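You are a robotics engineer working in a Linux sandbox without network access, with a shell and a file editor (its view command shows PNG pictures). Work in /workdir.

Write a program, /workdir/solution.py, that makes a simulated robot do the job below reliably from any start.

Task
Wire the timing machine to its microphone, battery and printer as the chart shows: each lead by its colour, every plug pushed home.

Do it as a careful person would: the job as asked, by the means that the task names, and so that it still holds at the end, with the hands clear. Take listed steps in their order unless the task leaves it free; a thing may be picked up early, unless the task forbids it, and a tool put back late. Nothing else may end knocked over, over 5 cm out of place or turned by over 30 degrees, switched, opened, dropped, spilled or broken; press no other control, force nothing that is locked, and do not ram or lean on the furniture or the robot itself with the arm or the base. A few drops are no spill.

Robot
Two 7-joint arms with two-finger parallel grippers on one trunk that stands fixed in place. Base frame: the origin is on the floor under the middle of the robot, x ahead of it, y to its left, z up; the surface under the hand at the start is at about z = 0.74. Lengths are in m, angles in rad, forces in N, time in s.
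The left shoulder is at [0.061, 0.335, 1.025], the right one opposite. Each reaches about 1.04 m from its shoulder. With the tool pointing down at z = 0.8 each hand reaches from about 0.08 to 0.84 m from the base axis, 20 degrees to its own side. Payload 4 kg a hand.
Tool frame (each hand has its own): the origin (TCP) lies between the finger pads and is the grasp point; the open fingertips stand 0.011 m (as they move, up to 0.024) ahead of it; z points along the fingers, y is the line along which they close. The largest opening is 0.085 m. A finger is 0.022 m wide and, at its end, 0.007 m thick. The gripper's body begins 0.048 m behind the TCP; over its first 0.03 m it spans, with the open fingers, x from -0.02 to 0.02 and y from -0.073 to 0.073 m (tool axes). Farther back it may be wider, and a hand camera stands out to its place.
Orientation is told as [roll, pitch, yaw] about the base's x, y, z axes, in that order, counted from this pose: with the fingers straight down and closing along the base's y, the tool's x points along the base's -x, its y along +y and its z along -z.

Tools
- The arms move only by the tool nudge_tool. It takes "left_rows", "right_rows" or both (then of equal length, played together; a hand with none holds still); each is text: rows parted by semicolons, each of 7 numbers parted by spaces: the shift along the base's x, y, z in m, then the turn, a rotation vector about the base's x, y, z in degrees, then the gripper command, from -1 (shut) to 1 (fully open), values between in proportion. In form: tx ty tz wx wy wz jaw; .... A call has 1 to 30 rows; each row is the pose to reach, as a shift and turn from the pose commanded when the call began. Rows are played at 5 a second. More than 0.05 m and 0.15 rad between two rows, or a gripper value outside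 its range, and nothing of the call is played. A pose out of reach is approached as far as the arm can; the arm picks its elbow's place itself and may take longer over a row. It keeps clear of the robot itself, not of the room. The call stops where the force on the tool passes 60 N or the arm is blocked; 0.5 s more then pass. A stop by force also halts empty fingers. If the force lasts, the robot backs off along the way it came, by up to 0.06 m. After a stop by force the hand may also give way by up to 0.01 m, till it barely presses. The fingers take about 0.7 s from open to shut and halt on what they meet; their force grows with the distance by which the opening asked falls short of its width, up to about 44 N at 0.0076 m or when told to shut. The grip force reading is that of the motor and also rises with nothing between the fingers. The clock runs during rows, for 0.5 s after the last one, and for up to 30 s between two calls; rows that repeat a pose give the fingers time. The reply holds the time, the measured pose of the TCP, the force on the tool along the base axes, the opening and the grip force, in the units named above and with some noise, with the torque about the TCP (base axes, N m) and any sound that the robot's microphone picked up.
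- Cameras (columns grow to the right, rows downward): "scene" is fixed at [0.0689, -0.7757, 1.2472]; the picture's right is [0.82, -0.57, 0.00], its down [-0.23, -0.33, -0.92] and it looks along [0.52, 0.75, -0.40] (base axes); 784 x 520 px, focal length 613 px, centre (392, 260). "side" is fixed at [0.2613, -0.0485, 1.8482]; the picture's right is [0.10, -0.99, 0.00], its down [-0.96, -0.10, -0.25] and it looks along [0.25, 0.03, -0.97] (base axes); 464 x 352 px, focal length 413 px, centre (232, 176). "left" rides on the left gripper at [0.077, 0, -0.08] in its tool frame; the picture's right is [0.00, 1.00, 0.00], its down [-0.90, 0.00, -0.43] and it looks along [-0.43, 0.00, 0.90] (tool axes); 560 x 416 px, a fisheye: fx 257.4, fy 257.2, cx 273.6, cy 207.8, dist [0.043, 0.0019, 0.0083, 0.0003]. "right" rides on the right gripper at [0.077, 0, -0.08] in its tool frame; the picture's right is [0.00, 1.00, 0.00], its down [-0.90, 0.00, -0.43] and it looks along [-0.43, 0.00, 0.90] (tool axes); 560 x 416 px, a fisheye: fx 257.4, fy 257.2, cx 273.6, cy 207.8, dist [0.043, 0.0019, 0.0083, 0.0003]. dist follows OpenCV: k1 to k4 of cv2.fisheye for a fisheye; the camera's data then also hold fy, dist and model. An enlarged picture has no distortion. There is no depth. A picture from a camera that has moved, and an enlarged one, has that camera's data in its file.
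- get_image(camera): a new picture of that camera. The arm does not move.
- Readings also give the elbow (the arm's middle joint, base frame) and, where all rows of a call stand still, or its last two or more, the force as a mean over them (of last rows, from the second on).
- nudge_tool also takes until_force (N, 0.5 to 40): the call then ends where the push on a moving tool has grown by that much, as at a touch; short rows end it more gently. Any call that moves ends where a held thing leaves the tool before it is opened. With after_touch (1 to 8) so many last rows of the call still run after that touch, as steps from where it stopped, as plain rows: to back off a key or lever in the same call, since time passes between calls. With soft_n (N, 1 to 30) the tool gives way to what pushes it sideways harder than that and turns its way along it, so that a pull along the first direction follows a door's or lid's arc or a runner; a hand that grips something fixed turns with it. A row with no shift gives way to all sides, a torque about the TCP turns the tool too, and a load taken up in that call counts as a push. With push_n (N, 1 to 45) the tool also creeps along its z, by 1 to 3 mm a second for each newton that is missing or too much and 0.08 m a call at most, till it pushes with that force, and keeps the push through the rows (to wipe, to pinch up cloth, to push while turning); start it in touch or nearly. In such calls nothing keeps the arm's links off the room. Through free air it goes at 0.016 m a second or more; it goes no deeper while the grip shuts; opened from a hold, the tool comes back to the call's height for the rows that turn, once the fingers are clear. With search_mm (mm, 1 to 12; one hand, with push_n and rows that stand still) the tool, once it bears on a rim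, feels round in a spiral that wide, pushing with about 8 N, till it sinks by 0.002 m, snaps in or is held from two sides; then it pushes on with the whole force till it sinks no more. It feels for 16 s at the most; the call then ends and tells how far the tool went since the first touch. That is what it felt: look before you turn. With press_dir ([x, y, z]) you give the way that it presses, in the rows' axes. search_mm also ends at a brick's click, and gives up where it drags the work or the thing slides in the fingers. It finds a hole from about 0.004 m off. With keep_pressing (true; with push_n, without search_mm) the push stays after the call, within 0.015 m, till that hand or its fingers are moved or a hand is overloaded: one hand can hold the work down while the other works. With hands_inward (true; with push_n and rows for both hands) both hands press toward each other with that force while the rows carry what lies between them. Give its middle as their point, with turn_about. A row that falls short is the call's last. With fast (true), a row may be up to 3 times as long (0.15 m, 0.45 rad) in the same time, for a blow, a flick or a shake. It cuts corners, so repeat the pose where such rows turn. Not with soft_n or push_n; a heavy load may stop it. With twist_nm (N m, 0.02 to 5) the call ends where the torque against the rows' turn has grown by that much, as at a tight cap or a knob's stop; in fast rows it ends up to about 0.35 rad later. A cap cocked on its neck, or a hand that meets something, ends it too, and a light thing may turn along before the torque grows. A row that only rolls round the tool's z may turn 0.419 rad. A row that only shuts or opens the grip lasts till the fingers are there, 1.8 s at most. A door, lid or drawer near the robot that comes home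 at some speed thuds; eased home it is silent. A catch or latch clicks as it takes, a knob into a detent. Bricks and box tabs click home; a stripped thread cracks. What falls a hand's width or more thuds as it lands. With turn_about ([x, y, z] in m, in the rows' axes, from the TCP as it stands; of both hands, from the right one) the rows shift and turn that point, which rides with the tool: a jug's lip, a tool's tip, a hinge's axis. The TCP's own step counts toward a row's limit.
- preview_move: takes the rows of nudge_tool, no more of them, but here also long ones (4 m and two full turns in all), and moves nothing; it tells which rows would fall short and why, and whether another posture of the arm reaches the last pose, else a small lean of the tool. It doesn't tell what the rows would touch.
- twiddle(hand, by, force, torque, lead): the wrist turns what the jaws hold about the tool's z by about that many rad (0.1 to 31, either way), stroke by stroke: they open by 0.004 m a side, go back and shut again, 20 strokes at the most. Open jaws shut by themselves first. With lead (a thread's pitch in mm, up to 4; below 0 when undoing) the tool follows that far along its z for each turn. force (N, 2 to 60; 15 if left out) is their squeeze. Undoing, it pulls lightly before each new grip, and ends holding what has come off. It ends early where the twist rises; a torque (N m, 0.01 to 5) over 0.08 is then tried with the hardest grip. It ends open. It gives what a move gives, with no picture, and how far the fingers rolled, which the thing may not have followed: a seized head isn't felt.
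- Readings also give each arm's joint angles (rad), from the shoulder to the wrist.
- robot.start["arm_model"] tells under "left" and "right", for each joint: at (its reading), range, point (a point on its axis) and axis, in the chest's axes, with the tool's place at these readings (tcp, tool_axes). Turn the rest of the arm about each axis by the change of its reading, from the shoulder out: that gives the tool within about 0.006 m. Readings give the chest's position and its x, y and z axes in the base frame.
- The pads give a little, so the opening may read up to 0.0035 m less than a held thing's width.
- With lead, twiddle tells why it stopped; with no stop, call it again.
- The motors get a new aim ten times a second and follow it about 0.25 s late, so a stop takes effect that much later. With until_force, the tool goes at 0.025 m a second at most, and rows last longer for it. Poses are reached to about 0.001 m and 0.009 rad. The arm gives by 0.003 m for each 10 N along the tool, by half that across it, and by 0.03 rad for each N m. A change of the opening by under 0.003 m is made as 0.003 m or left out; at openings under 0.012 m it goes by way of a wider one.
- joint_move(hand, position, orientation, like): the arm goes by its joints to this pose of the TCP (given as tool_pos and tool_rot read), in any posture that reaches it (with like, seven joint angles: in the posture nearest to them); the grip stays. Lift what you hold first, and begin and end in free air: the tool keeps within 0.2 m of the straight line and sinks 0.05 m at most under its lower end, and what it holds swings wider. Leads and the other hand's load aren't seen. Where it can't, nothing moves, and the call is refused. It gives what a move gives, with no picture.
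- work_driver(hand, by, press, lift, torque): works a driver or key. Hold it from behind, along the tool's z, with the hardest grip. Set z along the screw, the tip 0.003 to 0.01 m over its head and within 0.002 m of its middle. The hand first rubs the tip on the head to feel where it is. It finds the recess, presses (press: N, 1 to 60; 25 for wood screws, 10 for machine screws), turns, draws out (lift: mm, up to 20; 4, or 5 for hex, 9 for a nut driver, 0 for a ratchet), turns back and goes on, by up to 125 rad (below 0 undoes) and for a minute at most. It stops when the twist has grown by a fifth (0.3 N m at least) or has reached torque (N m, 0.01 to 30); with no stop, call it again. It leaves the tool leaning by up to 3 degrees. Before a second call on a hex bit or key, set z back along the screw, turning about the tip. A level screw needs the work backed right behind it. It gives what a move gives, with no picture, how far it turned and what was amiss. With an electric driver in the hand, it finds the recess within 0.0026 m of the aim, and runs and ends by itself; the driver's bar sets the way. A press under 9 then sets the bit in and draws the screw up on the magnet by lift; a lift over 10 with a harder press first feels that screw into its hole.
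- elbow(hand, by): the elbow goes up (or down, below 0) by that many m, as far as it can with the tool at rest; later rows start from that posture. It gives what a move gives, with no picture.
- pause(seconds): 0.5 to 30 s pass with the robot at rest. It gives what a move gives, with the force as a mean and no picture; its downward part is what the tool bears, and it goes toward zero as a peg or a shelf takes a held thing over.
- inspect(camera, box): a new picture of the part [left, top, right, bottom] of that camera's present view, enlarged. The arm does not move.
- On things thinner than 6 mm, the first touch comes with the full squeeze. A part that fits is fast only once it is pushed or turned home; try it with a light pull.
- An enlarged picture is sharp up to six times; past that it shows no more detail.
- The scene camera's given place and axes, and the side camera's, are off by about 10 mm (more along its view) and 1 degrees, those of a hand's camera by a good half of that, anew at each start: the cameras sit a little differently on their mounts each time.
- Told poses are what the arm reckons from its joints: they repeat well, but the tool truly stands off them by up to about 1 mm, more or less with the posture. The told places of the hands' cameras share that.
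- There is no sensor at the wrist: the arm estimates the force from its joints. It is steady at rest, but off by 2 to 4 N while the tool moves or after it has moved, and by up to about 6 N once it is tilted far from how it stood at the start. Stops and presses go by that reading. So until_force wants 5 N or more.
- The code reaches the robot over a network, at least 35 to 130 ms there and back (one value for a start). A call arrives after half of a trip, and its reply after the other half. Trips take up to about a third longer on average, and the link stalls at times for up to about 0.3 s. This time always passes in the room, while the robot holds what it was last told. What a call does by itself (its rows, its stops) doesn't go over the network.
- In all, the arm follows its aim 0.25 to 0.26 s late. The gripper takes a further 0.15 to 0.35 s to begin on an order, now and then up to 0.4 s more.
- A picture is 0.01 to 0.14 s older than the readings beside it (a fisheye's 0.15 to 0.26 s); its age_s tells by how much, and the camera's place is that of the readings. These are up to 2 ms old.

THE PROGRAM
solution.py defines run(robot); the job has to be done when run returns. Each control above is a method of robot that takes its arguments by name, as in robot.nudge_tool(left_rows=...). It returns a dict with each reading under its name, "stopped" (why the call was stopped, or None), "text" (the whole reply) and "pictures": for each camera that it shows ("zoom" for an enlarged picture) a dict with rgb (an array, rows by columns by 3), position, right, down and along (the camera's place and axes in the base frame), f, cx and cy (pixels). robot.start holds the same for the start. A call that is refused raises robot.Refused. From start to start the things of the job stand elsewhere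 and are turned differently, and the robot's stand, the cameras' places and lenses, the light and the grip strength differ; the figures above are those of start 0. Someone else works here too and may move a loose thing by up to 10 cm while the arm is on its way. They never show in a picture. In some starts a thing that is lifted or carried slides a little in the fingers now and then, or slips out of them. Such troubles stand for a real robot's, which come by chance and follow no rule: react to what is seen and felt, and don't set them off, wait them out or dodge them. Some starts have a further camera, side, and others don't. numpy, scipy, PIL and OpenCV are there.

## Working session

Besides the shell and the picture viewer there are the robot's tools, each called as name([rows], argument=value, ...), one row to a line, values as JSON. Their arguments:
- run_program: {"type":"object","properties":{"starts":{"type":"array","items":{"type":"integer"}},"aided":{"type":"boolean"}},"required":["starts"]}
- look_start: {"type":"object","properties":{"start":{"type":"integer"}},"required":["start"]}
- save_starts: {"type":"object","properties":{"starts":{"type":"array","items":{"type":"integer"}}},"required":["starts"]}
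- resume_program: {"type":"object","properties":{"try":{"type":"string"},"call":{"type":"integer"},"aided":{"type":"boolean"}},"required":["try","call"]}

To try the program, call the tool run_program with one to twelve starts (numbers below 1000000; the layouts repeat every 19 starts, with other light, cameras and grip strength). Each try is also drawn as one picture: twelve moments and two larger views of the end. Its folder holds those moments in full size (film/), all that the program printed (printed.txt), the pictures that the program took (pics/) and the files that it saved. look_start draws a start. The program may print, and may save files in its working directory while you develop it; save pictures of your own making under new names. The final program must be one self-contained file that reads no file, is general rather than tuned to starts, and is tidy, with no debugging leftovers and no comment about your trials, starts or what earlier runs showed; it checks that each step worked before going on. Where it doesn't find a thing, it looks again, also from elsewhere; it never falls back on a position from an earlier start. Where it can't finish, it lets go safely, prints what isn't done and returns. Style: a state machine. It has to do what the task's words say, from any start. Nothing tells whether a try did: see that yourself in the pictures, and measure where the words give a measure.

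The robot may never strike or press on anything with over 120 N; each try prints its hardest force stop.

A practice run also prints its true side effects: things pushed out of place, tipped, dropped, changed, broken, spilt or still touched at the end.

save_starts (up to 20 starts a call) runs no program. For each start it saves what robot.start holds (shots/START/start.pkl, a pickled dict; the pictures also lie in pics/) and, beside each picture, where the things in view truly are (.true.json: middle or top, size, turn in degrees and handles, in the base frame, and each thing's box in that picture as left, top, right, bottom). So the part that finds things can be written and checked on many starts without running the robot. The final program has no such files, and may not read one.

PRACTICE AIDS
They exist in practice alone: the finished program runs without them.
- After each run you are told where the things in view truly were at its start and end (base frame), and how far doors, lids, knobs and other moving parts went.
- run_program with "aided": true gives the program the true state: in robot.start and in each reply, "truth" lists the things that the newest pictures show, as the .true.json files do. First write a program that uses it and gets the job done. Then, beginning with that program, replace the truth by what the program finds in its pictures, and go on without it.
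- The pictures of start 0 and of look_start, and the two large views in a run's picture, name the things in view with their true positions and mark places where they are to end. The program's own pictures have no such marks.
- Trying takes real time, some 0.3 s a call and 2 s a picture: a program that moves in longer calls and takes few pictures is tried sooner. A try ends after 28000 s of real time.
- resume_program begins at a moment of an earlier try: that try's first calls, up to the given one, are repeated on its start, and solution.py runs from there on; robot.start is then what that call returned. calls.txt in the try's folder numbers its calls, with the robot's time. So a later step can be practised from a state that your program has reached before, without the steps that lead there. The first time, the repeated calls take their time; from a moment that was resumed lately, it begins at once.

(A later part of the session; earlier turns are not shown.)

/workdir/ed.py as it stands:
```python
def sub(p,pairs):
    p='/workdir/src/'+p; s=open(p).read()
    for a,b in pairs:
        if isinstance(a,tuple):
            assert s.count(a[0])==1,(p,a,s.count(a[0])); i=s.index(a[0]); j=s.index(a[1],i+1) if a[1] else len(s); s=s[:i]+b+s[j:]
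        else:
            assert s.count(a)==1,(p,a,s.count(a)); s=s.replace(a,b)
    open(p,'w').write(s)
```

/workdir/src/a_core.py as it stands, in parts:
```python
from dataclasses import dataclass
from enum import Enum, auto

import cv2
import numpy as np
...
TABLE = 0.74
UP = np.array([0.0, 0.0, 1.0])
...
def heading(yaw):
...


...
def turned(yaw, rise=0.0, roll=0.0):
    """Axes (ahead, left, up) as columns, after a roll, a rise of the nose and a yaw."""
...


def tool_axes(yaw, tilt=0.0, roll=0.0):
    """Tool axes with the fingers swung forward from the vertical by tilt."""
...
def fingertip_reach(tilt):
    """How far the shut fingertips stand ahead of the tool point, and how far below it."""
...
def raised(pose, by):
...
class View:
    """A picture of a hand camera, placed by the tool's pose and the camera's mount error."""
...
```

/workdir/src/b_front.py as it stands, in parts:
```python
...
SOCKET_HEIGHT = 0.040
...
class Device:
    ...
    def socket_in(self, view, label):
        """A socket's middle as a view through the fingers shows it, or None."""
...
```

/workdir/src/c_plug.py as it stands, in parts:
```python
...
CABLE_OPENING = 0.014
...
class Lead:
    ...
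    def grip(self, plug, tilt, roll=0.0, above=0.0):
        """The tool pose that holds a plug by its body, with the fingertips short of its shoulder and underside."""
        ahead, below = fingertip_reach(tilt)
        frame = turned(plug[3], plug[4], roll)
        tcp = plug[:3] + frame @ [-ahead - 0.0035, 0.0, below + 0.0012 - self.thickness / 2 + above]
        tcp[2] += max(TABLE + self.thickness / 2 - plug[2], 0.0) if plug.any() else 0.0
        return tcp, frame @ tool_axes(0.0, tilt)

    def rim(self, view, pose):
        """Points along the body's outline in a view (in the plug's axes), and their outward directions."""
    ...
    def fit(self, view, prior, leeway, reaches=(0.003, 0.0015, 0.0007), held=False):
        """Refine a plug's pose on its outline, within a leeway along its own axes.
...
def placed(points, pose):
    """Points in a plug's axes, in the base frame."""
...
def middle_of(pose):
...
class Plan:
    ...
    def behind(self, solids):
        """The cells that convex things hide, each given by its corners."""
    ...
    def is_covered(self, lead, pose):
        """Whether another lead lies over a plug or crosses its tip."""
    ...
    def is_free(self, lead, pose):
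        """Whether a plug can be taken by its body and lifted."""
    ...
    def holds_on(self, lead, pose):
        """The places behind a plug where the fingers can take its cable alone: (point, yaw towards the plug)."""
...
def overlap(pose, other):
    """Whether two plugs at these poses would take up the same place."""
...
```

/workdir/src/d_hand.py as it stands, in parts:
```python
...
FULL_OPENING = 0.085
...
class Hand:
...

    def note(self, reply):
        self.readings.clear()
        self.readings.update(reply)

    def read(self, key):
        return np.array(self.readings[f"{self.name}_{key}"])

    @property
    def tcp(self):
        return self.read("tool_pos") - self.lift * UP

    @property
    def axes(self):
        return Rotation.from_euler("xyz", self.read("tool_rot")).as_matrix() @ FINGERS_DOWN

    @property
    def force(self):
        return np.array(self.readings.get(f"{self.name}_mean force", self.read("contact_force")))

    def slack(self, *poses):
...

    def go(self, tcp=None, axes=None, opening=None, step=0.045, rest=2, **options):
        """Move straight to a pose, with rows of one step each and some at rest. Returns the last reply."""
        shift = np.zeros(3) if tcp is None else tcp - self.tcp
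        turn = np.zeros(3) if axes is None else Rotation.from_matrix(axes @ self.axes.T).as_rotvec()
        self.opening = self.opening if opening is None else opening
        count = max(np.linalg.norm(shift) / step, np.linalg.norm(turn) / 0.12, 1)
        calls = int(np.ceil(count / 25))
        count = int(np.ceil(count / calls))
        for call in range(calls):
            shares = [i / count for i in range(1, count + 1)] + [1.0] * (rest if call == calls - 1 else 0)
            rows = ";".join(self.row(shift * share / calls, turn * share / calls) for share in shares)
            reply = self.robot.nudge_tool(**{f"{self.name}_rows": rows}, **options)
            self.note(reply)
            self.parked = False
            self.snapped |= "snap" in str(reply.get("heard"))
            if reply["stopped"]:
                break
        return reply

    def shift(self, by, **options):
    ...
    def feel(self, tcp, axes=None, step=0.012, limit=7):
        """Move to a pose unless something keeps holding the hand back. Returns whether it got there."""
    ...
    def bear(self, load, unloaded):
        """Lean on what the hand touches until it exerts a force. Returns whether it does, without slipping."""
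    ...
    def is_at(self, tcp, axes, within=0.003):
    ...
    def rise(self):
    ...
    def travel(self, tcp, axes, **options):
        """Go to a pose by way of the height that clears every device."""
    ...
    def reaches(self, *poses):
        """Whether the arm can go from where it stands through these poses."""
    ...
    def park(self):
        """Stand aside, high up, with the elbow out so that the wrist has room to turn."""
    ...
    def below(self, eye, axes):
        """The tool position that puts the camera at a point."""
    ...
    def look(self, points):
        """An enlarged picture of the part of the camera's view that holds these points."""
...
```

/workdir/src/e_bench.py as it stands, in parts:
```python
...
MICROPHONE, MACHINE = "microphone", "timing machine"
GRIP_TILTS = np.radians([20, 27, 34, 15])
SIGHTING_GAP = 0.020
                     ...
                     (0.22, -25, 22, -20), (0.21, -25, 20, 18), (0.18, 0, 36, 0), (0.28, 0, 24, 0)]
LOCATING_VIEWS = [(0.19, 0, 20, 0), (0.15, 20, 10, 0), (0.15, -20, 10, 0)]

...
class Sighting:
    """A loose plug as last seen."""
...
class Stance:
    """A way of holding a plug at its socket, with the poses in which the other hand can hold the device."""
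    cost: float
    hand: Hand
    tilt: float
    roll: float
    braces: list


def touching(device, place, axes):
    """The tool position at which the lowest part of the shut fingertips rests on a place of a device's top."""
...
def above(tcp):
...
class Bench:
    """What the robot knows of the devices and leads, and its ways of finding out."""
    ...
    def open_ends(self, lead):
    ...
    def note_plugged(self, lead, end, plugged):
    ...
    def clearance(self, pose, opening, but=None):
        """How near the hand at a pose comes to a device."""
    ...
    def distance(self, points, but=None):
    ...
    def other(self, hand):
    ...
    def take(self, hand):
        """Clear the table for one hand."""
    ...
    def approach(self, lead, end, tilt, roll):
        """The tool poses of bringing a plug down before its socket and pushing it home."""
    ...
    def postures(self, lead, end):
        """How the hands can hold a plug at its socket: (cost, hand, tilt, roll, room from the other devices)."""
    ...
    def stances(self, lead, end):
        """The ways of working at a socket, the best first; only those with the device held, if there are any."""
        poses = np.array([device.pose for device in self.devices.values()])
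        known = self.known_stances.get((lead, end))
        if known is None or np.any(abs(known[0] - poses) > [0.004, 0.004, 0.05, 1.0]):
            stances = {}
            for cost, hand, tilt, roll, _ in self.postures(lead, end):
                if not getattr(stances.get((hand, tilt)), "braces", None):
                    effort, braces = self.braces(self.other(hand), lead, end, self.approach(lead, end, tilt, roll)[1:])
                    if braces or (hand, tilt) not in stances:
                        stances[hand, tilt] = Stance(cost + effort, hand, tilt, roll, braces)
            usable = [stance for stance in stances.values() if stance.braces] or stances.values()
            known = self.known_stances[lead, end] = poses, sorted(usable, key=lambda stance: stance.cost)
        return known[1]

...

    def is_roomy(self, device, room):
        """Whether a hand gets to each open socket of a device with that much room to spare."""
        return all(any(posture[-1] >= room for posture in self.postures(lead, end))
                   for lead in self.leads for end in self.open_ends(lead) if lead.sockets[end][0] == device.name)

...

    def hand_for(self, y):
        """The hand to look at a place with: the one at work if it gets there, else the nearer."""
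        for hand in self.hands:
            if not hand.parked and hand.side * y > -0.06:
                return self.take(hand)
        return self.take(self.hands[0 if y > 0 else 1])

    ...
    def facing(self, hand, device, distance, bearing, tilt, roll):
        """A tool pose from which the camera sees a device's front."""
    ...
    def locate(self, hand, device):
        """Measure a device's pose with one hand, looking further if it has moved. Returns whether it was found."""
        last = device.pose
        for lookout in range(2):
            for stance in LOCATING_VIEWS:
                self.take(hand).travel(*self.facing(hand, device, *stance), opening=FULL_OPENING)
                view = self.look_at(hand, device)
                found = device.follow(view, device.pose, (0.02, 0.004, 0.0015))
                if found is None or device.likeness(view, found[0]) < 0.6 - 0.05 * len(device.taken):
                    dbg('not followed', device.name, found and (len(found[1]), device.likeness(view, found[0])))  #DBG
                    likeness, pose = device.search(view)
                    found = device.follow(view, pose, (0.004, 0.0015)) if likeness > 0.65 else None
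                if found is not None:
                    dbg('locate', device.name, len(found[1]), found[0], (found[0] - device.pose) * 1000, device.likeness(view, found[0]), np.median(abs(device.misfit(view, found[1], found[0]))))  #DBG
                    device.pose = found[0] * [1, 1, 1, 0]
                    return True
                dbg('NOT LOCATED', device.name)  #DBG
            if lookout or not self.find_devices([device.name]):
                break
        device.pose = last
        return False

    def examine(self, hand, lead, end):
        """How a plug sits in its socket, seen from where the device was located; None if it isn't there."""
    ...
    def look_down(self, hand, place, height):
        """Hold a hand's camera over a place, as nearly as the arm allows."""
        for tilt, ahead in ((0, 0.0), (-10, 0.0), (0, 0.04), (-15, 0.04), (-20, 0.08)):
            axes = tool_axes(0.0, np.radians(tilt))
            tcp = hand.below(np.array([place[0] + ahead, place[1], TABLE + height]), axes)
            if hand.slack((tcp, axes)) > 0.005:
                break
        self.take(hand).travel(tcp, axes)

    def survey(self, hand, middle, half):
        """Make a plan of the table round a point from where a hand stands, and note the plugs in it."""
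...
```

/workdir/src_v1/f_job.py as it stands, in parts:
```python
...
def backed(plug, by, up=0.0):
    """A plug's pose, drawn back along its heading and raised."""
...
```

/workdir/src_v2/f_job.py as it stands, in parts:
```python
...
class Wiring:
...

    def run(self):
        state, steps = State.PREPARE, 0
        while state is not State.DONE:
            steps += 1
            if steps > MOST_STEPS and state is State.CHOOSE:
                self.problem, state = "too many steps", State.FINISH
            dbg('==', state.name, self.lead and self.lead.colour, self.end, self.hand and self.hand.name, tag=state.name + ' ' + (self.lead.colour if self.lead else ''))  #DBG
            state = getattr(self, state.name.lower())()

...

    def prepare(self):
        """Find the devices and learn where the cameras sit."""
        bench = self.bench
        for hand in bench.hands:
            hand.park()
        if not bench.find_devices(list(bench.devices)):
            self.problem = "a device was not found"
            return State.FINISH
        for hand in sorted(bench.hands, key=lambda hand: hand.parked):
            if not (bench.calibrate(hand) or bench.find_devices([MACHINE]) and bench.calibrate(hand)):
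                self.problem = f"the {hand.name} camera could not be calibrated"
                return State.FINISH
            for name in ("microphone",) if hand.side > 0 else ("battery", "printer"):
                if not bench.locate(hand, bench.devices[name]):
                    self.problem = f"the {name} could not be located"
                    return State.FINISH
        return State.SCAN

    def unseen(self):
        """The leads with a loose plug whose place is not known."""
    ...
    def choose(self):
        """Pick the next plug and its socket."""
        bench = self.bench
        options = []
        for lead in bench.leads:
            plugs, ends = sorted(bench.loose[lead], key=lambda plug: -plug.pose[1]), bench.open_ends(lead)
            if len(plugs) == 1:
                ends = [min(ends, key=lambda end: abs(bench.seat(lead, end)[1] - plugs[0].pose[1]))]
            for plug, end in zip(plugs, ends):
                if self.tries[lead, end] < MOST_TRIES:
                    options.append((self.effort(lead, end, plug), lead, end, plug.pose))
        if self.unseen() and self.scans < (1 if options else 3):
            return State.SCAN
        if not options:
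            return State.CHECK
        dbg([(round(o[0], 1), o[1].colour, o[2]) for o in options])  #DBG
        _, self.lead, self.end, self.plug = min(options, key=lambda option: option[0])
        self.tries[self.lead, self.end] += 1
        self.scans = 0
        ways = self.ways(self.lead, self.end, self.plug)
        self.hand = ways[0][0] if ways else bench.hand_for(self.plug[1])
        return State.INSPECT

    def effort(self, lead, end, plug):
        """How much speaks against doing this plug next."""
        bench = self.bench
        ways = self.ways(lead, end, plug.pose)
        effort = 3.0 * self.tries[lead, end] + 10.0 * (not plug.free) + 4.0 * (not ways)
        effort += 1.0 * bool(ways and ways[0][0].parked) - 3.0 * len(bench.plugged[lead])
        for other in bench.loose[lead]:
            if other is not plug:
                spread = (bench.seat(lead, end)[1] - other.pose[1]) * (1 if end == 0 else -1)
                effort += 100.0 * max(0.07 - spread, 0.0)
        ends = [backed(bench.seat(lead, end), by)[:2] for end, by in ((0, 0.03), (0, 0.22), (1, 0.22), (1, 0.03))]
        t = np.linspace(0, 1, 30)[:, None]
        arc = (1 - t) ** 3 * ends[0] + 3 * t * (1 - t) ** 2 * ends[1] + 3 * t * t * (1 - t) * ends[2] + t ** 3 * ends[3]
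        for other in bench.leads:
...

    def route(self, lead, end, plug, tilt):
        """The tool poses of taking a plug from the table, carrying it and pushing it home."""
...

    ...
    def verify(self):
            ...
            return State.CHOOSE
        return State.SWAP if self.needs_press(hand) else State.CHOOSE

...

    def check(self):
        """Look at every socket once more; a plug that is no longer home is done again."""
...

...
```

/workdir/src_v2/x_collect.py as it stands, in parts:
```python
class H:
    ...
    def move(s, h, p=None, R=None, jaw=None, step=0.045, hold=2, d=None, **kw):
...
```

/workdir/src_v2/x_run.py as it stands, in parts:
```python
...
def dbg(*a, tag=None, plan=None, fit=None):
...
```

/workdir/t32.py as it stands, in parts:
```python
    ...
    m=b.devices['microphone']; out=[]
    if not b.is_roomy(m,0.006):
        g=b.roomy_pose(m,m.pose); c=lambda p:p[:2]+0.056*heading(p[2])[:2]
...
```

```bash
cd /workdir; python - <<'E'
from ed import sub
sub('f_job.py',[
(('GRIP_TILTS = np','    def run(self):'),'''CARRY_LIFT = 0.070
PLATE_WIDTH = 0.072
BRACING_PRESS, BRACING_PULL = 38, 13
STIFFNESS = 1700.0
HOME_GAP = 0.0015
# Where the tip is tried in turn: millimetres to the left of the hole's middle and above it.
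PECKS = [(0, 0), (0, 1.2), (0, -1.2), (1.2, 0), (-1.2, 0), (0, 2.4), (0, -2.4)]
MOST_TRIES, MOST_PRESSES, MOST_SHIFTS, MOST_STEPS = 8, 3, 3, 600


class State(Enum):
    PREPARE = auto()
    MAKE_ROOM = auto()
    SCAN = auto()
    CHOOSE = auto()
    INSPECT = auto()
    GRASP = auto()
    CARRY = auto()
    BRACE = auto()
    AIM = auto()
    ENTER = auto()
    DRIVE = auto()
    RELEASE = auto()
    VERIFY = auto()
    REGRIP = auto()
    PUT_DOWN = auto()
    FREE = auto()
    CHECK = auto()
    FINISH = auto()
    DONE = auto()


class Hold:
    """How a plug sits in a hand, told as its pose away from where the grip is meant to have it."""

    def __init__(self, hand, lead, tilt):
        self.hand, self.lead, self.off = hand, lead, np.zeros(5)
        self.tcp, self.axes = lead.grip(self.off, tilt)

    @property
    def plug(self):
        """The plug's pose now."""
        turn = self.hand.axes @ self.axes.T
        x, y, z = turn @ turned(*self.off[3:])[:, 0]
        return np.array([*(self.hand.tcp + turn @ (self.off[:3] - self.tcp)), np.arctan2(y, x), np.arcsin(z)])

    def tool_for(self, plug, roll=0.0):
        """The tool pose that brings the plug to a pose."""
        turn = turned(*plug[3:], roll) @ turned(*self.off[3:]).T
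        return plug[:3] + turn @ (self.tcp - self.off[:3]), turn @ self.axes

    def is_shut_on_plug(self):
        return abs(self.hand.read("finger_gap") - self.lead.grip_width) < 0.0015

    def measure(self, view):
        """See how the plug sits. Returns whether it is there and sits well enough to be plugged in."""
        view = View(view.picture, self.tcp, self.axes, self.hand.mount)
        leeway = np.array([0.003, 0.002, 0.003, 0.003, 0.2])
        self.off, share = max((self.lead.fit(view, start, leeway, held=True)
                               for start in (self.off + [by, 0, 0, 0, 0] for by in (0.0, 0.004, -0.004))),
                              key=lambda fit: round(fit[1], 1))
        dbg('held', self.hand.read('finger_gap'), self.off[:3] * 1000, np.degrees(self.off[3:]), share, fit=(view, self.lead, self.off, True))  #DBG
        return self.is_shut_on_plug() and share > 0.55 and abs(self.off[4]) < 0.2 and abs(self.off[0]) < 0.009


class Wiring:
    """The state machine. Each state does one step, checks it, and names the next."""

    def __init__(self, robot):
        self.bench = Bench(robot)
        self.tries = {(lead, end): 0 for lead in self.bench.leads for end in (0, 1)}
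        self.presses, self.fumbles = dict(self.tries), dict(self.tries)
        self.home, self.clicked = set(), set()
        self.scans = self.shifts = 0
        self.lead = self.end = self.hand = self.stance = self.plug = self.plan = None
        self.hold = self.target = self.unloaded = self.microphone_home = None
        self.braced = False
        self.problem = None

'''),
('''    def prepare(self):''','''    @property
    def key(self):
        return self.lead, self.end

    def prepare(self):'''),
('''        return State.SCAN

    def unseen(self):''','''        self.microphone_home = bench.devices[MICROPHONE].pose
        return State.CHOOSE

    def make_room(self):
        """Shift the microphone a little by the ends of its plate, so that the hands can work at its sockets."""
        bench, hand, device = self.bench, self.bench.hands[0], self.bench.devices[MICROPHONE]
        self.shifts += 1
        goal = bench.roomy_pose(device, self.microphone_home) if bench.locate(hand, device) else None
        dbg('goal', device.pose, goal)  #DBG
        if goal is None:
            return State.CHOOSE
        grips = [[(device.point(0.0, 0.102, pose) + 0.056 * heading(pose[2]) - 0.008 * axes[:, 2], axes)
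                  for pose in (device.pose, goal) for axes in [tool_axes(pose[2], tilt)]]
                 for tilt in np.radians([5, 15, 25])]
        grip, there = max(grips, key=lambda poses: min(hand.slack(*poses) / 4, bench.clearance(poses[0], 0.082, device)))
        hand.travel(*raised(grip, 0.035), opening=0.082)
        if self.descend(*grip):
            unloaded = hand.force
            hand.go(opening=PLATE_WIDTH - 0.009)
            dbg('plate', hand.read('finger_gap'), hand.force)  #DBG
            if abs(hand.read("finger_gap") - PLATE_WIDTH) < 0.004:
                for _ in range(3):
                    hand.go(*there, step=0.003, until_force=25, pace=0.04)
                    dbg('dragged', (hand.tcp - there[0]) * 1000, hand.read('tool_rot'), hand.force, hand.read('moment'), hand.read('finger_gap'))  #DBG
                hand.bear(np.zeros(3), unloaded)
                hand.strain[:] = 0.0
                device.pose = goal
            hand.go(opening=0.082)
        bench.locate(hand, device)
        return State.CHOOSE

    def unseen(self):'''),
('''        bench = self.bench
        options = []
''','''        bench = self.bench
        if self.shifts < MOST_SHIFTS and not bench.is_handy(bench.devices[MICROPHONE], 0.006):
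            return State.MAKE_ROOM
        options = []
'''),
('''        self.tries[self.lead, self.end] += 1
        self.scans = 0
        ways = self.ways(self.lead, self.end, self.plug)
        self.hand = ways[0][0] if ways else bench.hand_for(self.plug[1])
''','''        self.tries[self.key] += 1
        self.scans = 0
        ways = self.ways(*self.key, self.plug)
        self.hand = ways[0].hand if ways else bench.hand_for(self.plug[1])
'''),
("        effort += 1.0 * bool(ways and ways[0][0].parked) - 3.0","        effort += 0.5 * bool(ways and ways[0].hand.parked) - 3.0"),
(('    def route(self','    def check(self'),'''    def ways(self, lead, end, plug, spare=0.0):
        """The stances in which a plug can go straight from the table to its socket, the best first."""
        ways = []
        for stance in self.bench.stances(lead, end):
            grip = lead.grip(plug, stance.tilt)
            slack = stance.hand.slack(grip, raised(grip, CARRY_LIFT))
            if slack > spare and self.bench.clearance(grip, lead.opening) > 0.004:
                ways.append((stance.cost - 20 * min(slack, 0.04), stance))
        return [stance for _, stance in sorted(ways, key=lambda way: way[0])]

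    def inspect(self):
        """Measure the socket, then the plug from straight above, and see whether it can be taken."""
        bench, hand, lead = self.bench, self.hand, self.lead
        if self.ways(*self.key, self.plug) and not bench.locate(hand, self.device):
            return State.CHOOSE
        middle = middle_of(self.plug)
        bench.look_down(hand, middle, 0.28)
        self.plan = bench.survey(hand, middle + [0.01, 0.0, 0.0], 0.16)
        near = [plug for plug in bench.loose[lead] if np.linalg.norm(middle_of(plug.pose) - middle) < 0.03]
        if not near:
            self.forget(self.plug)
            return State.CHOOSE
        view = hand.look([middle_of(near[0].pose) + [i * 0.045, j * 0.045, 0] for i in (-1, 1) for j in (-1, 1)])
        self.plug, share = lead.fit(view, near[0].pose, np.array([0.003, 0.003, 0.0002, 0.2, 0.002]))
        free = share > 0.5 and self.plan.is_free(lead, self.plug) and self.fumbles[self.key] < 2
        dbg('overhead', self.plug, share, free, fit=(view, lead, self.plug, False))  #DBG
        if share < 0.3:
            self.forget(near[0].pose)
            return State.CHOOSE
        near[0].pose = self.plug
        ways = self.ways(*self.key, self.plug) if free else []
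        for self.stance in ways:
            grip = lead.grip(self.plug, self.stance.tilt)
            route = [grip, raised(grip, CARRY_LIFT), *bench.approach(*self.key, self.stance.tilt, self.stance.roll)]
            if self.stance.hand is hand and hand.reaches(*route):
                dbg('stance', hand.name, np.degrees([self.stance.tilt, self.stance.roll]), len(self.stance.braces))  #DBG
                return State.GRASP
        return State.CHOOSE if ways and all(way.hand is not hand for way in ways) else State.FREE

    def grasp(self):
        """Take the plug from the table by its body."""
        self.hand.travel(*self.lead.grip(self.plug, self.stance.tilt, above=0.05), opening=self.lead.opening)
        if not self.close_in(0.0):
            self.fumbles[self.key] += 1
            return State.CHOOSE
        self.forget(self.plug)
        return State.CARRY

    def close_in(self, roll):
        """Look once more from just above the plug, and close on its body. Returns whether it is well held."""
        hand, lead, tilt = self.hand, self.lead, self.stance.tilt
        hand.go(*lead.grip(self.plug, tilt, roll, 0.025), step=0.01)
        view = self.look_at_plug(self.plug)
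        plug, share = lead.fit(view, self.plug, np.array([0.002, 0.003, 0.002, 0.1, 0.1]), (0.004, 0.002, 0.0007))
        dbg('near', (plug - self.plug)[:3] @ turned(plug[3]) * 1000, np.degrees(plug - self.plug)[3:], share, fit=(view, lead, plug, False))  #DBG
        if share < 0.55 or not self.descend(*lead.grip(plug, tilt, roll), turned(plug[3], 0.0, roll)[:, 2]):
            return False
        hand.go(opening=0.0)
        self.hold = Hold(hand, lead, tilt)
        if self.hold.measure(self.look_at_plug(self.hold.plug)):
            return True
        hand.go(opening=lead.opening + 0.004)
        return False

    def look_at_plug(self, plug, *more):
        corners = [(s, t, z) for s in (-0.042, 0.012) for t in (-0.016, 0.016) for z in (-0.006, 0.006)]
        return self.hand.look([*placed(np.array(corners), plug), *more])

    def descend(self, tcp, axes, up=UP):
        """Lower the open fingers to a pose. Returns whether they got there without meeting anything."""
        hand = self.hand
        hand.go(tcp + (hand.tcp - tcp) @ up * up, axes)
        hand.go(tcp + 0.006 * up, axes, step=0.004, until_force=9)
        if (hand.tcp - tcp) @ up < 0.008:
            hand.go(tcp, axes, step=0.0015, until_force=7)
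        dbg('descend', (hand.tcp - tcp) * 1000, hand.force)  #DBG
        return (hand.tcp - tcp) @ up < 0.0015

    def forget(self, plug):
        """Drop the sighting of a plug."""
        self.bench.loose[self.lead] = [old for old in self.bench.loose[self.lead] if not overlap(old.pose, plug)]

    def convey(self, tcp, axes):
        """Carry a load level to a pose, drawing back first if a device is in the way. Returns whether it is there."""
        hand = self.hand
        start = hand.tcp
        for back in (0.0, 0.02, 0.04, 0.07, 0.10):
            x = min(start[0], tcp[0]) - back
            corners = [start, np.array([x, *start[1:]]), np.array([x, *tcp[1:]]), tcp] if back else [start, tcp]
            path = [a + share * (b - a) for a, b in zip(corners, corners[1:]) for share in np.linspace(0, 1, 8)]
            room = [min(self.bench.clearance((point, turn), 0.06) for turn in (hand.axes, axes)) for point in path]
            if min(room) > min(0.025, room[0] - 0.002, room[-1] - 0.002):
                break
        return all(hand.feel(corner, axes if corner[1] == tcp[1] else hand.axes) for corner in corners[1:])

    def sighting_pose(self):
        """The tool pose with the plug before its socket, so placed that the camera sees past it."""
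        seat, stance = self.bench.seat(*self.key), self.stance
        before = backed(seat, self.lead.tip_length + SIGHTING_GAP)
        aside = -0.36 * (self.hold.off[1] - self.hand.mount[0])
        before[:3] += turned(seat[3], 0.0, stance.roll) @ [0.0, aside, 0.006 - 0.021 * stance.tilt]
        return self.hold.tool_for(before, stance.roll)

    def carry(self):
        """Lift the plug and bring it in front of its socket."""
        hand, (tcp, axes) = self.hand, self.sighting_pose()
        over = tcp + (CARRY_LIFT + 0.01 - SOCKET_HEIGHT) * UP
        there = (hand.feel(np.array([*hand.tcp[:2], over[2]])) and self.hold.is_shut_on_plug()
                 and self.convey(over, axes) and hand.feel(tcp, axes))
        dbg('carried', there, hand.read('finger_gap'), (hand.tcp - tcp) * 1000, hand.force)  #DBG
        if not self.hold.is_shut_on_plug():
            hand.go(opening=self.lead.opening)
            return State.CHOOSE
        return State.BRACE if there and hand.is_at(tcp, axes, 0.004) else State.PUT_DOWN

    def brace(self):
        """Hold the device down with the other hand, if that can get there."""
        helper, failed = self.bench.other(self.hand), set()
        self.braced = False
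        for place, axes in self.stance.braces:
            tcp = touching(self.device, place, axes)
            if place not in failed and helper.reaches((above(tcp), axes), (tcp, axes)):
                self.braced = self.hold_down(helper, tcp, axes)
                dbg('brace', self.braced, np.array(place), axes[:, 2], axes[:, 0])  #DBG
                if self.braced:
                    break
                helper.park()
                failed.add(place)
        dbg('braced' if self.braced else 'NOT BRACED')  #DBG
        return State.DRIVE if self.end in self.bench.plugged[self.lead] else State.AIM

    def hold_down(self, helper, tcp, axes):
        """Set the shut fingertips on the device's top, press, and draw against the push to come."""
        helper.go(above(tcp), axes, opening=0.0, step=0.03)
        if not (helper.is_at(above(tcp), axes, 0.006) and helper.feel(tcp + 0.007 * UP, axes, limit=9)):
            return False
        unloaded = helper.force
        helper.go(tcp - 0.008 * UP, axes, step=0.002, until_force=8)
        dbg('touch', (helper.tcp - tcp) * 1000, helper.force - unloaded)  #DBG
        return (abs(helper.tcp[2] - tcp[2]) < 0.005
                and helper.bear(-BRACING_PRESS * UP - BRACING_PULL * heading(self.device.pose[2]), unloaded))

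    def aim(self):
        """See plug and socket in one picture."""
        self.target = self.bench.seat(*self.key)
        view = self.look_at_plug(self.hold.plug, *placed(0.012 * np.vstack([np.eye(3), -np.eye(3)]), self.target))
        socket = self.device.socket_in(view, self.lead.sockets[self.end][1])
        dbg('socket', None if socket is None else (socket - self.target[:3]) * 1000, self.device.score)  #DBG
        if not self.hold.measure(view) or socket is None and self.tries[self.key] < 3:
            return State.PUT_DOWN
        self.target[:3] = self.target[:3] if socket is None else socket
        return State.ENTER

    def depth(self):
        """How far the tip is past the device's front."""
        return (self.hold.plug - self.target)[:3] @ heading(self.target[3]) + self.lead.tip_length

    def enter(self):
        """Bring the tip into the hole, trying round about if it meets the rim."""
        hand, frame = self.hand, turned(self.target[3])
        hand.snapped = False
        for peck in PECKS:
            def at(depth):
                shoulder = frame @ [depth - self.lead.tip_length, *np.divide(peck, 1000)]
                return self.hold.tool_for(self.target + [*shoulder, 0.0, 0.0], self.stance.roll)

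            for gap in (0.006, 0.003) if any(peck) else (0.013, 0.007, 0.003):
                hand.go(*at(-gap), step=0.004)
            self.unloaded = hand.force
            dbg('  before', (self.hold.plug - self.target)[:3] @ frame * 1000 + [self.lead.tip_length * 1000, 0, 0], np.degrees(self.hold.plug - self.target)[3:])  #DBG
            hand.go(*at(0.0075), step=0.0012, until_force=12 if self.braced else 8)
            dbg('entry', peck, (self.hold.plug - self.target)[:3] @ frame * 1000 + [self.lead.tip_length * 1000, 0, 0], (self.unloaded - hand.force) @ frame, bool(hand.readings['stopped']))  #DBG
            if self.depth() > 0.0026:
                return State.DRIVE
            hand.shift(-0.012 * frame[:, 0], step=0.004)
        return State.PUT_DOWN

    def load(self):
        """How hard the hand pushes the plug on."""
        return (self.unloaded - self.hand.force) @ heading(self.target[3])

    def drive(self):
        """Push the plug on, ever harder, until it has snapped in; then once more against its seat."""
        hand, lead = self.hand, self.lead
        for force in (22, 30, 38, 44, 0):
            last = hand.snapped or not force
            more, left = np.clip((20 if last else force) - self.load(), 6.0, 40.0), lead.tip_length - self.depth()
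            if left < -0.008:
                break
            hand.shift((max(left, 0.0) + 0.002 + more / STIFFNESS) * heading(self.target[3]), step=0.002,
                       until_force=more)
            dbg('  drive', force, (self.hold.plug - self.target)[:3] @ turned(self.target[3]) * 1000, (self.unloaded - hand.force) @ turned(self.target[3]), self.bench.other(hand).force, hand.snapped, bool(hand.readings['stopped']))  #DBG
            if last:
                break
        if hand.snapped:
            self.clicked.add(self.key)
        elif self.depth() < 0.4 * lead.tip_length:
            hand.shift(-(self.depth() + 0.015) * heading(self.target[3]), step=0.003)
            self.bench.note_plugged(*self.key, False)
            return State.PUT_DOWN
        return State.RELEASE

    def release(self):
        """Take the load off, let go of plug and device, and draw away."""
        hand = self.hand
        ahead, _, up = turned(self.target[3], 0.0, self.stance.roll).T
        if self.load() > 5:
            hand.shift(-0.8 * (self.load() - 3) / STIFFNESS * ahead, step=0.003)
        dbg('unloaded', (self.unloaded - hand.force) @ turned(self.target[3]))  #DBG
        hand.go(opening=self.lead.opening + 0.002)
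        self.bench.take(hand).shift(0.03 * up - 0.006 * ahead, step=0.01, rest=0)
        hand.shift(0.03 * UP - 0.02 * ahead, rest=0)
        self.bench.note_plugged(*self.key, True)
        return State.VERIFY

    def verify(self):
        """Look at how the plug sits in its socket."""
        hand = self.bench.hand_for(self.device.pose[1])
        if not self.bench.locate(hand, self.device):
            return State.CHOOSE
        return State.REGRIP if self.needs_press(hand) else State.CHOOSE

    def needs_press(self, hand):
        """Note whether the plug is home, part way in or gone. Returns whether it is to be pressed again."""
        key, seat = self.key, self.bench.seat(*self.key)
        self.plug = self.bench.examine(hand, *key)
        self.home.discard(key)
        if self.plug is None:
            self.bench.note_plugged(*key, False)
            self.clicked.discard(key)
        elif (seat - self.plug)[:3] @ heading(seat[3]) < HOME_GAP and (key in self.clicked or self.presses[key]):
            self.home.add(key)
        return self.plug is not None and key not in self.home and self.presses[key] < MOST_PRESSES

    def regrip(self):
        """Take a plug that is part way in by its body again, and set it straight."""
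        bench, lead = self.bench, self.lead
        stances = bench.stances(*self.key)
        self.presses[self.key] += 1
        if not stances:
            return State.CHOOSE
        self.stance = stances[(self.presses[self.key] - 1) % len(stances)]
        hand = self.hand = bench.take(self.stance.hand)
        self.target, tilt, roll = bench.seat(*self.key), self.stance.tilt, self.stance.roll
        tcp, axes = lead.grip(self.plug, tilt, roll, 0.04)
        hand.travel(tcp - 0.02 * heading(self.target[3]), axes, opening=lead.opening)
        if not self.close_in(roll):
            hand.go(tcp - 0.02 * heading(self.target[3]), step=0.01)
            return State.VERIFY
        self.unloaded, hand.snapped = hand.force, False
        hand.go(*self.hold.tool_for(np.array([*self.hold.plug[:3], *self.target[3:]]), roll))
        return State.BRACE

    def put_down(self):
        """Lay the held plug on the table, to take it afresh."""
        hand, lead = self.bench.take(self.hand), self.lead
        plug = backed(self.hold.plug * [1, 1, 1, 1, 0], 0.02)
        while self.bench.clearance(lead.grip(np.array([*plug[:2], TABLE, *plug[3:]]), self.stance.tilt), 0.1) < 0.005:
            plug = backed(plug, 0.01)
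        hand.feel(*lead.grip(plug, self.stance.tilt))
        plug = np.array([*self.hold.plug[:2], TABLE + lead.thickness / 2, plug[3], 0.0])
        hand.go(*lead.grip(plug, self.stance.tilt, above=0.001), step=0.005, until_force=7)
        hand.go(opening=lead.opening)
        self.bench.loose[lead].append(Sighting(plug, 1.0, True))
        return State.CHOOSE

    def free(self):
        """Move a plug that is hemmed in or out of reach to a clear place, by its body or by its cable."""
        bench, lead, plug = self.bench, self.lead, self.plug
        holds = [(point, yaw, CABLE_OPENING) for point, yaw in self.plan.holds_on(lead, plug)]
        if self.plan.is_free(lead, plug) and self.fumbles[self.key] < 2:
            holds.insert(0, (middle_of(plug), plug[3], lead.opening))
        self.fumbles[self.key] = 0
        clear = self.clear_place()
        dbg('free', plug, clear, len(holds))  #DBG
        for point, yaw, opening in holds[:12]:
            near = np.linalg.norm(point - plug[:3]) < 0.10
            goal = clear if near else backed(plug, 0.045)
            turn = turned(goal[3] - plug[3])
            draw = 0.005 if near and not self.plan.is_covered(lead, plug) else 0.045
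            for hand, flip, tilt in product((self.hand, bench.other(self.hand)), (0.0, np.pi), np.radians([0, 20, -12])):
                axes = tool_axes(yaw + flip, tilt)
                tcp = np.array([*(point - 0.024 * axes[:, 2])[:2], TABLE + fingertip_reach(tilt)[1] + 0.0008])
                drawn = tcp - draw * heading(yaw)
                there = np.array([*(goal[:3] + turn @ (tcp - plug[:3]))[:2], tcp[2]]) if near else drawn
                poses = [(tcp, axes), (drawn + 0.008 * UP, axes),
                         (there + (0.06 if near else 0.008) * UP, turn @ axes), (there, turn @ axes)]
                if hand.slack(*poses) > 0 and min(bench.clearance(pose, opening) for pose in poses) > 0.004:
                    bench.take(hand).rise()
                    if hand.reaches(*poses):
                        dbg('free by', hand.name, point, yaw, flip, opening, tilt)  #DBG
                        self.hand = hand
                        self.relay(poses, opening, goal)
                        return State.CHOOSE
        dbg('NO HOLD')  #DBG
        return State.CHOOSE

    def clear_place(self):
        """The best pose nearby to lay the plug at: with room round it, in easy reach and towards its socket."""
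        plan, lead, plug = self.plan, self.lead, self.plug
        moving = plan.colours[lead.colour] & (np.linalg.norm(plan.points - middle_of(plug), axis=-1) < 0.09)
        moving |= cv2.dilate(plan.behind([placed(lead.tip, plug)]).astype(np.uint8), np.ones((7, 7))) > 0
        room = cv2.distanceTransform((plan.table & plan.seen & ~(plan.leads & ~moving)).astype(np.uint8), cv2.DIST_L2, 5)
        yaw = plug[3] + np.clip(np.clip(plug[3], -0.3, 0.3) - plug[3], -1.4, 1.4)
        spots = plan.points[::8, ::8].reshape(-1, 3)
        clear = np.min([plan.at(room, spots + s * heading(yaw)) * plan.CELL + spare
                        for s, spare in ((lead.tip_length, 0.012), (0.0, 0.0), (-0.014, 0.0), (-0.028, 0.0),
                                         (-0.045, 0.012))], 0)
        seat = backed(self.bench.seat(*self.key), 0.08)
        moved = np.linalg.norm(spots - plug[:3], axis=1)
        costs = moved + 0.6 * np.linalg.norm(spots - seat[:3], axis=1) - 10 * np.minimum(clear, 0.032) + (moved < 0.015)
        goals = [np.array([*spots[i, :2], TABLE + lead.thickness / 2, yaw, 0.0]) for i in np.argsort(costs)[:250]]
        return next((goal for goal in goals if self.ways(*self.key, goal, 0.015)), goals[0])

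    def relay(self, poses, opening, goal):
        """Take hold at the first of four tool poses, draw out, cross over and lay down at the last."""
        hand = self.hand
        grip, drawn, over, there = poses
        hand.travel(*raised(grip, 0.045), opening=opening)
        if not self.descend(*grip):
            self.fumbles[self.key] += 1
            return
        hand.go(opening=0.0)
        dbg('relay gap', hand.read('finger_gap'))  #DBG
        moved = hand.feel(*drawn) and hand.feel(np.array([*hand.tcp[:2], over[0][2]])) and self.convey(*over)
        hand.go(np.array([*hand.tcp[:2], there[0][2] + 0.001]), step=0.005, until_force=7)
        hand.go(opening=opening + 0.002)
        self.forget(self.plug)
        if moved:
            self.bench.loose[self.lead].append(Sighting(goal, 1.0, True))

'''),
("                        return State.SWAP","                        return State.REGRIP"),
('for name in ("microphone",) if','for name in (MICROPHONE,) if'),
])
sub('a_core.py',[("from enum import Enum, auto\n","from enum import Enum, auto\nfrom itertools import product\n")])
sub('d_hand.py',[("step=0.045, rest=2, **options):","step=0.045, pace=0.12, rest=2, **options):"),("np.linalg.norm(turn) / 0.12, 1)","np.linalg.norm(turn) / pace, 1)"),
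('with rows of one step each and some at rest','in rows of one step and one pace of turning at most')])
sub('e_bench.py',[
("    roll: float\n    braces: list","    roll: float\n    room: float\n    braces: list"),
("for cost, hand, tilt, roll, _ in self.postures","for cost, hand, tilt, roll, room in self.postures"),
("Stance(cost + effort, hand, tilt, roll, braces)","Stance(cost + effort, hand, tilt, roll, room, braces)"),
(('    def is_roomy(','    def hand_for('),'''    def is_handy(self, device, room, held=True):
        """Whether a hand gets to each open socket of a device with that much room, and the other can hold it."""
        ends = [(lead, end) for lead in self.leads for end in self.open_ends(lead) if lead.sockets[end][0] == device.name]
        return (all(any(posture[-1] >= room for posture in self.postures(*key)) for key in ends) and
                (not held or all(any(s.room >= room and s.braces for s in self.stances(*key)) for key in ends)))

    def roomy_pose(self, device, home):
        """The nearest pose of a device, not far from its home, at which it is handy; None if there is none."""
        def centre(pose):
            return pose[:2] + device.depth / 2 * heading(pose[2])[:2]

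        start = device.pose
        moves = product(np.arange(-0.04, 0.001, 0.01), np.arange(0.0, 0.041, 0.01), np.radians(np.arange(-24, 1, 6)))
        goals = [np.array([*(centre(home) + move[:2] - device.depth / 2 * heading(home[2] + move[2])[:2]),
                           home[2] + move[2], 0.0]) for move in moves if np.hypot(*move[:2]) < 0.041]
        goals.sort(key=lambda goal: np.linalg.norm(centre(goal) - centre(start)) + 0.12 * abs(goal[2] - start[2]))
        try:
            for (room, held), device.pose in product(((0.013, True), (0.007, True), (0.007, False)), goals):
                right_side = np.linspace(*device.corners()[4:6], 12)
                if self.distance(right_side, device).min() > 0.010 and self.is_handy(device, room, held):
                    return device.pose
        finally:
            device.pose = start
        return None

'''),
("LOCATING_VIEWS = [(0.19, 0, 20, 0), (0.15, 20, 10, 0), (0.15, -20, 10, 0)]","LOCATING_VIEWS = [(0.19, 0, 20, 0), (0.17, 20, 18, 0), (0.17, -20, 18, 0), (0.19, 30, 28, 15), (0.19, -30, 28, -15)]"),
('''            for stance in LOCATING_VIEWS:
                self.take(hand).travel(*self.facing(hand, device, *stance), opening=FULL_OPENING)
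''','''            stands = [self.facing(hand, device, *stance) for stance in LOCATING_VIEWS]
            for stand in sorted(stands, key=lambda pose: -min(hand.slack(pose), 0.0))[:3]:
                self.take(hand).travel(*stand, opening=FULL_OPENING)
'''),
('''        for tilt, ahead in ((0, 0.0), (-10, 0.0), (0, 0.04), (-15, 0.04), (-20, 0.08)):
            axes = tool_axes(0.0, np.radians(tilt))
            tcp = hand.below(np.array([place[0] + ahead, place[1], TABLE + height]), axes)
            if hand.slack((tcp, axes)) > 0.005:
                break
        self.take(hand).travel(tcp, axes)
''','''        stands = []
        for tilt, roll, ahead in ((0, 0, 0.0), (-10, 0, 0.0), (0, 15, 0.0), (0, 0, 0.04), (10, 15, 0.0), (0, 30, 0.0),
                                  (-15, 0, 0.04), (15, 30, 0.0), (-20, 0, 0.08)):
            axes = tool_axes(0.0, np.radians(tilt), -hand.side * np.radians(roll))
            stands.append((hand.below(np.array([place[0] + ahead, place[1], TABLE + height]), axes), axes))
        self.take(hand).travel(*max(stands, key=lambda stand: min(hand.slack(stand), 0.005)))
'''),
])
E
sed -i 's/b.is_roomy(m,0.006)/b.is_handy(m,0.006)/' t32.py; ./mk.sh; (python t32.py 0 1 2 3 4 5 6 7 8 9 > v/o1.txt 2>&1 &  python t32.py 10 11 12 13 14 15 16 17 18 > v/o2.txt 2>&1; wait); cat v/o1.txt v/o2.txt | sed 's/|y1.*|b0/|b0/; s/|b1.*|r1/|r1/; s/|w0.*|w1/|w1/; s/|g0.*|g1/|g1/'
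```

```text
0 y0 R27+14 2J 8°*|b0 R34+0 -2J 8°*|r1 L20+0 0 25°*|w1 L34+0 2 8°*|g1 L34-14 -2 8°* 12s
1 y0 R20+26 2J 8°*|b0 L20+0 -2J 42°|r1 R20+0 0 8°*|w1 L20+0 2 8°*|g1 L27+0 -2 8°* 12s
2 y0 R20+26 2J 8°*|b0 L20+0 -2J 34°|r1 R20+0 0 8°*|w1 L20+0 2 8°*|g1 L20+0 -2 8°* 11s
3 y0 R34+26 2J 8°*|b0 L34+0 -2J 50°|r1 R20+0 0 8°*|w1 L20+0 2 8°*|g1 L20+0 -2 8°* 10s
4 y0 R20+26 2J 8°*|b0 R34+0 -2J 8°*|r1 R20+0 0 8°*|w1 L27+0 2 8°*|g1 L34+0 -2 8°* 13s
5 y0 R34+26 2J 8°*|b0 L27+0 -2J 50°|r1 L20+0 0 16°*|w1 L27+0 2 8°*|g1 L20-14 -2 8°* 12s
6 y0 R27+0 2J 8°*|b0 R27+0 -2J 8°*|r1 L20+0 0 8°*|w1 R20+0 2 42°|g1 L20-26 -2 8°* 13s
7 MOVE [-10.  10.] 0|8/74 7/98 4/133|y0 R20+26 2J 8°*|b0 R34+0 -2J 8°*|r1 R20+14 0 8°*|w1 L20+0 2 8°*|g1 L20+0 -2 8°* 12s
8 y0 R27+0 2J 8°*|b0 R27+0 -2J 8°*|r1 L20+0 0 16°*|w1 L34+0 2 8°*|g1 L34-14 -2 8°* 13s
9 MOVE [-20.  20.] -24|37/-49 20/1 16/48|y0 R34+14 2J 16°*|b0 R34+0 -2J 16°|r1 L27+0 0 25°*|w1 L34+0 2 8°|g1 L34-14 -2 8°* 12s
10 MOVE [0. 0.] -6|5/69 5/94 6/126|y0 R34+0 2J 8°*|b0 R34+0 -2J 8°*|r1 L20+0 0 25°*|w1 L27+0 2 8°*|g1 L20-14 -2 8°* 13s
11 MOVE [-20.  10.] 0|19/66 17/89 13/122|y0 R34+14 2J 8°*|b0 R34+0 -2J 8°*|r1 R20+14 0 8°*|w1 L20+0 2 8°*|g1 L27+0 -2 8°* 13s
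12 MOVE [0. 0.] -6|7/54 8/76 8/107|y0 R20+26 2J 8°*|b0 L34+0 -2J 34°|r1 L20+0 0 16°*|w1 L20+0 2 8°*|g1 L27+0 -2 8°* 11s
13 y0 R34+26 2J 8°*|b0 L34+0 -2J 42°|r1 L20+0 0 25°*|w1 L27+0 2 8°*|g1 L20-14 -2 8°* 10s
14 MOVE [0. 0.] -24|29/66 25/121 19/152|y0 R34+14 2J 8°*|b0 R34+0 -2J 8°*|r1 L20+0 0 25°*|w1 L27+0 2 8°*|g1 L34+0 -2 8°* 13s
15 y0 R20+26 2J 8°*|b0 L20+0 -2J 42°|r1 L20+0 0 17°*|w1 L20+0 2 8°*|g1 L20+0 -2 8°* 12s
16 MOVE [-10.   0.] 0|28/38 25/88 21/120|y0 R34+14 2J 8°*|b0 R34+0 -2J 8°*|r1 L34+0 0 25°*|w1 L34+0 2 17°*|g1 L34+0 -2 17°* 11s
17 MOVE [0. 0.] -12|10/69 9/93 7/127|y0 R27+14 2J 8°*|b0 R34+0 -2J 8°*|r1 R20+0 0 8°*|w1 L20+0 2 8°*|g1 L27+0 -2 8°* 14s
18 MOVE [0. 0.] -18|12/62 11/86 8/119|y0 R34+26 2J 8°*|b0 L34+0 -2J 42°|r1 L20+0 0 16°*|w1 L27+0 2 8°*|g1 L27+0 -2 8°* 13s
```

```bash
cd /workdir; python - <<'E'
from ed import sub
sub('c_plug.py',[("        tcp[2] += max(TABLE + self.thickness / 2 - plug[2], 0.0) if plug.any() else 0.0\n","")])
sub('f_job.py',[("""        if share < 0.55 or not self.descend(""","""        plug[2] = max(plug[2], TABLE + lead.thickness / 2)
        if share < 0.55 or not self.descend(""")])
E
./mk.sh; python -m pyflakes solution.py 2>&1 | head
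```

```text
python3.13: No module named pyflakes
```

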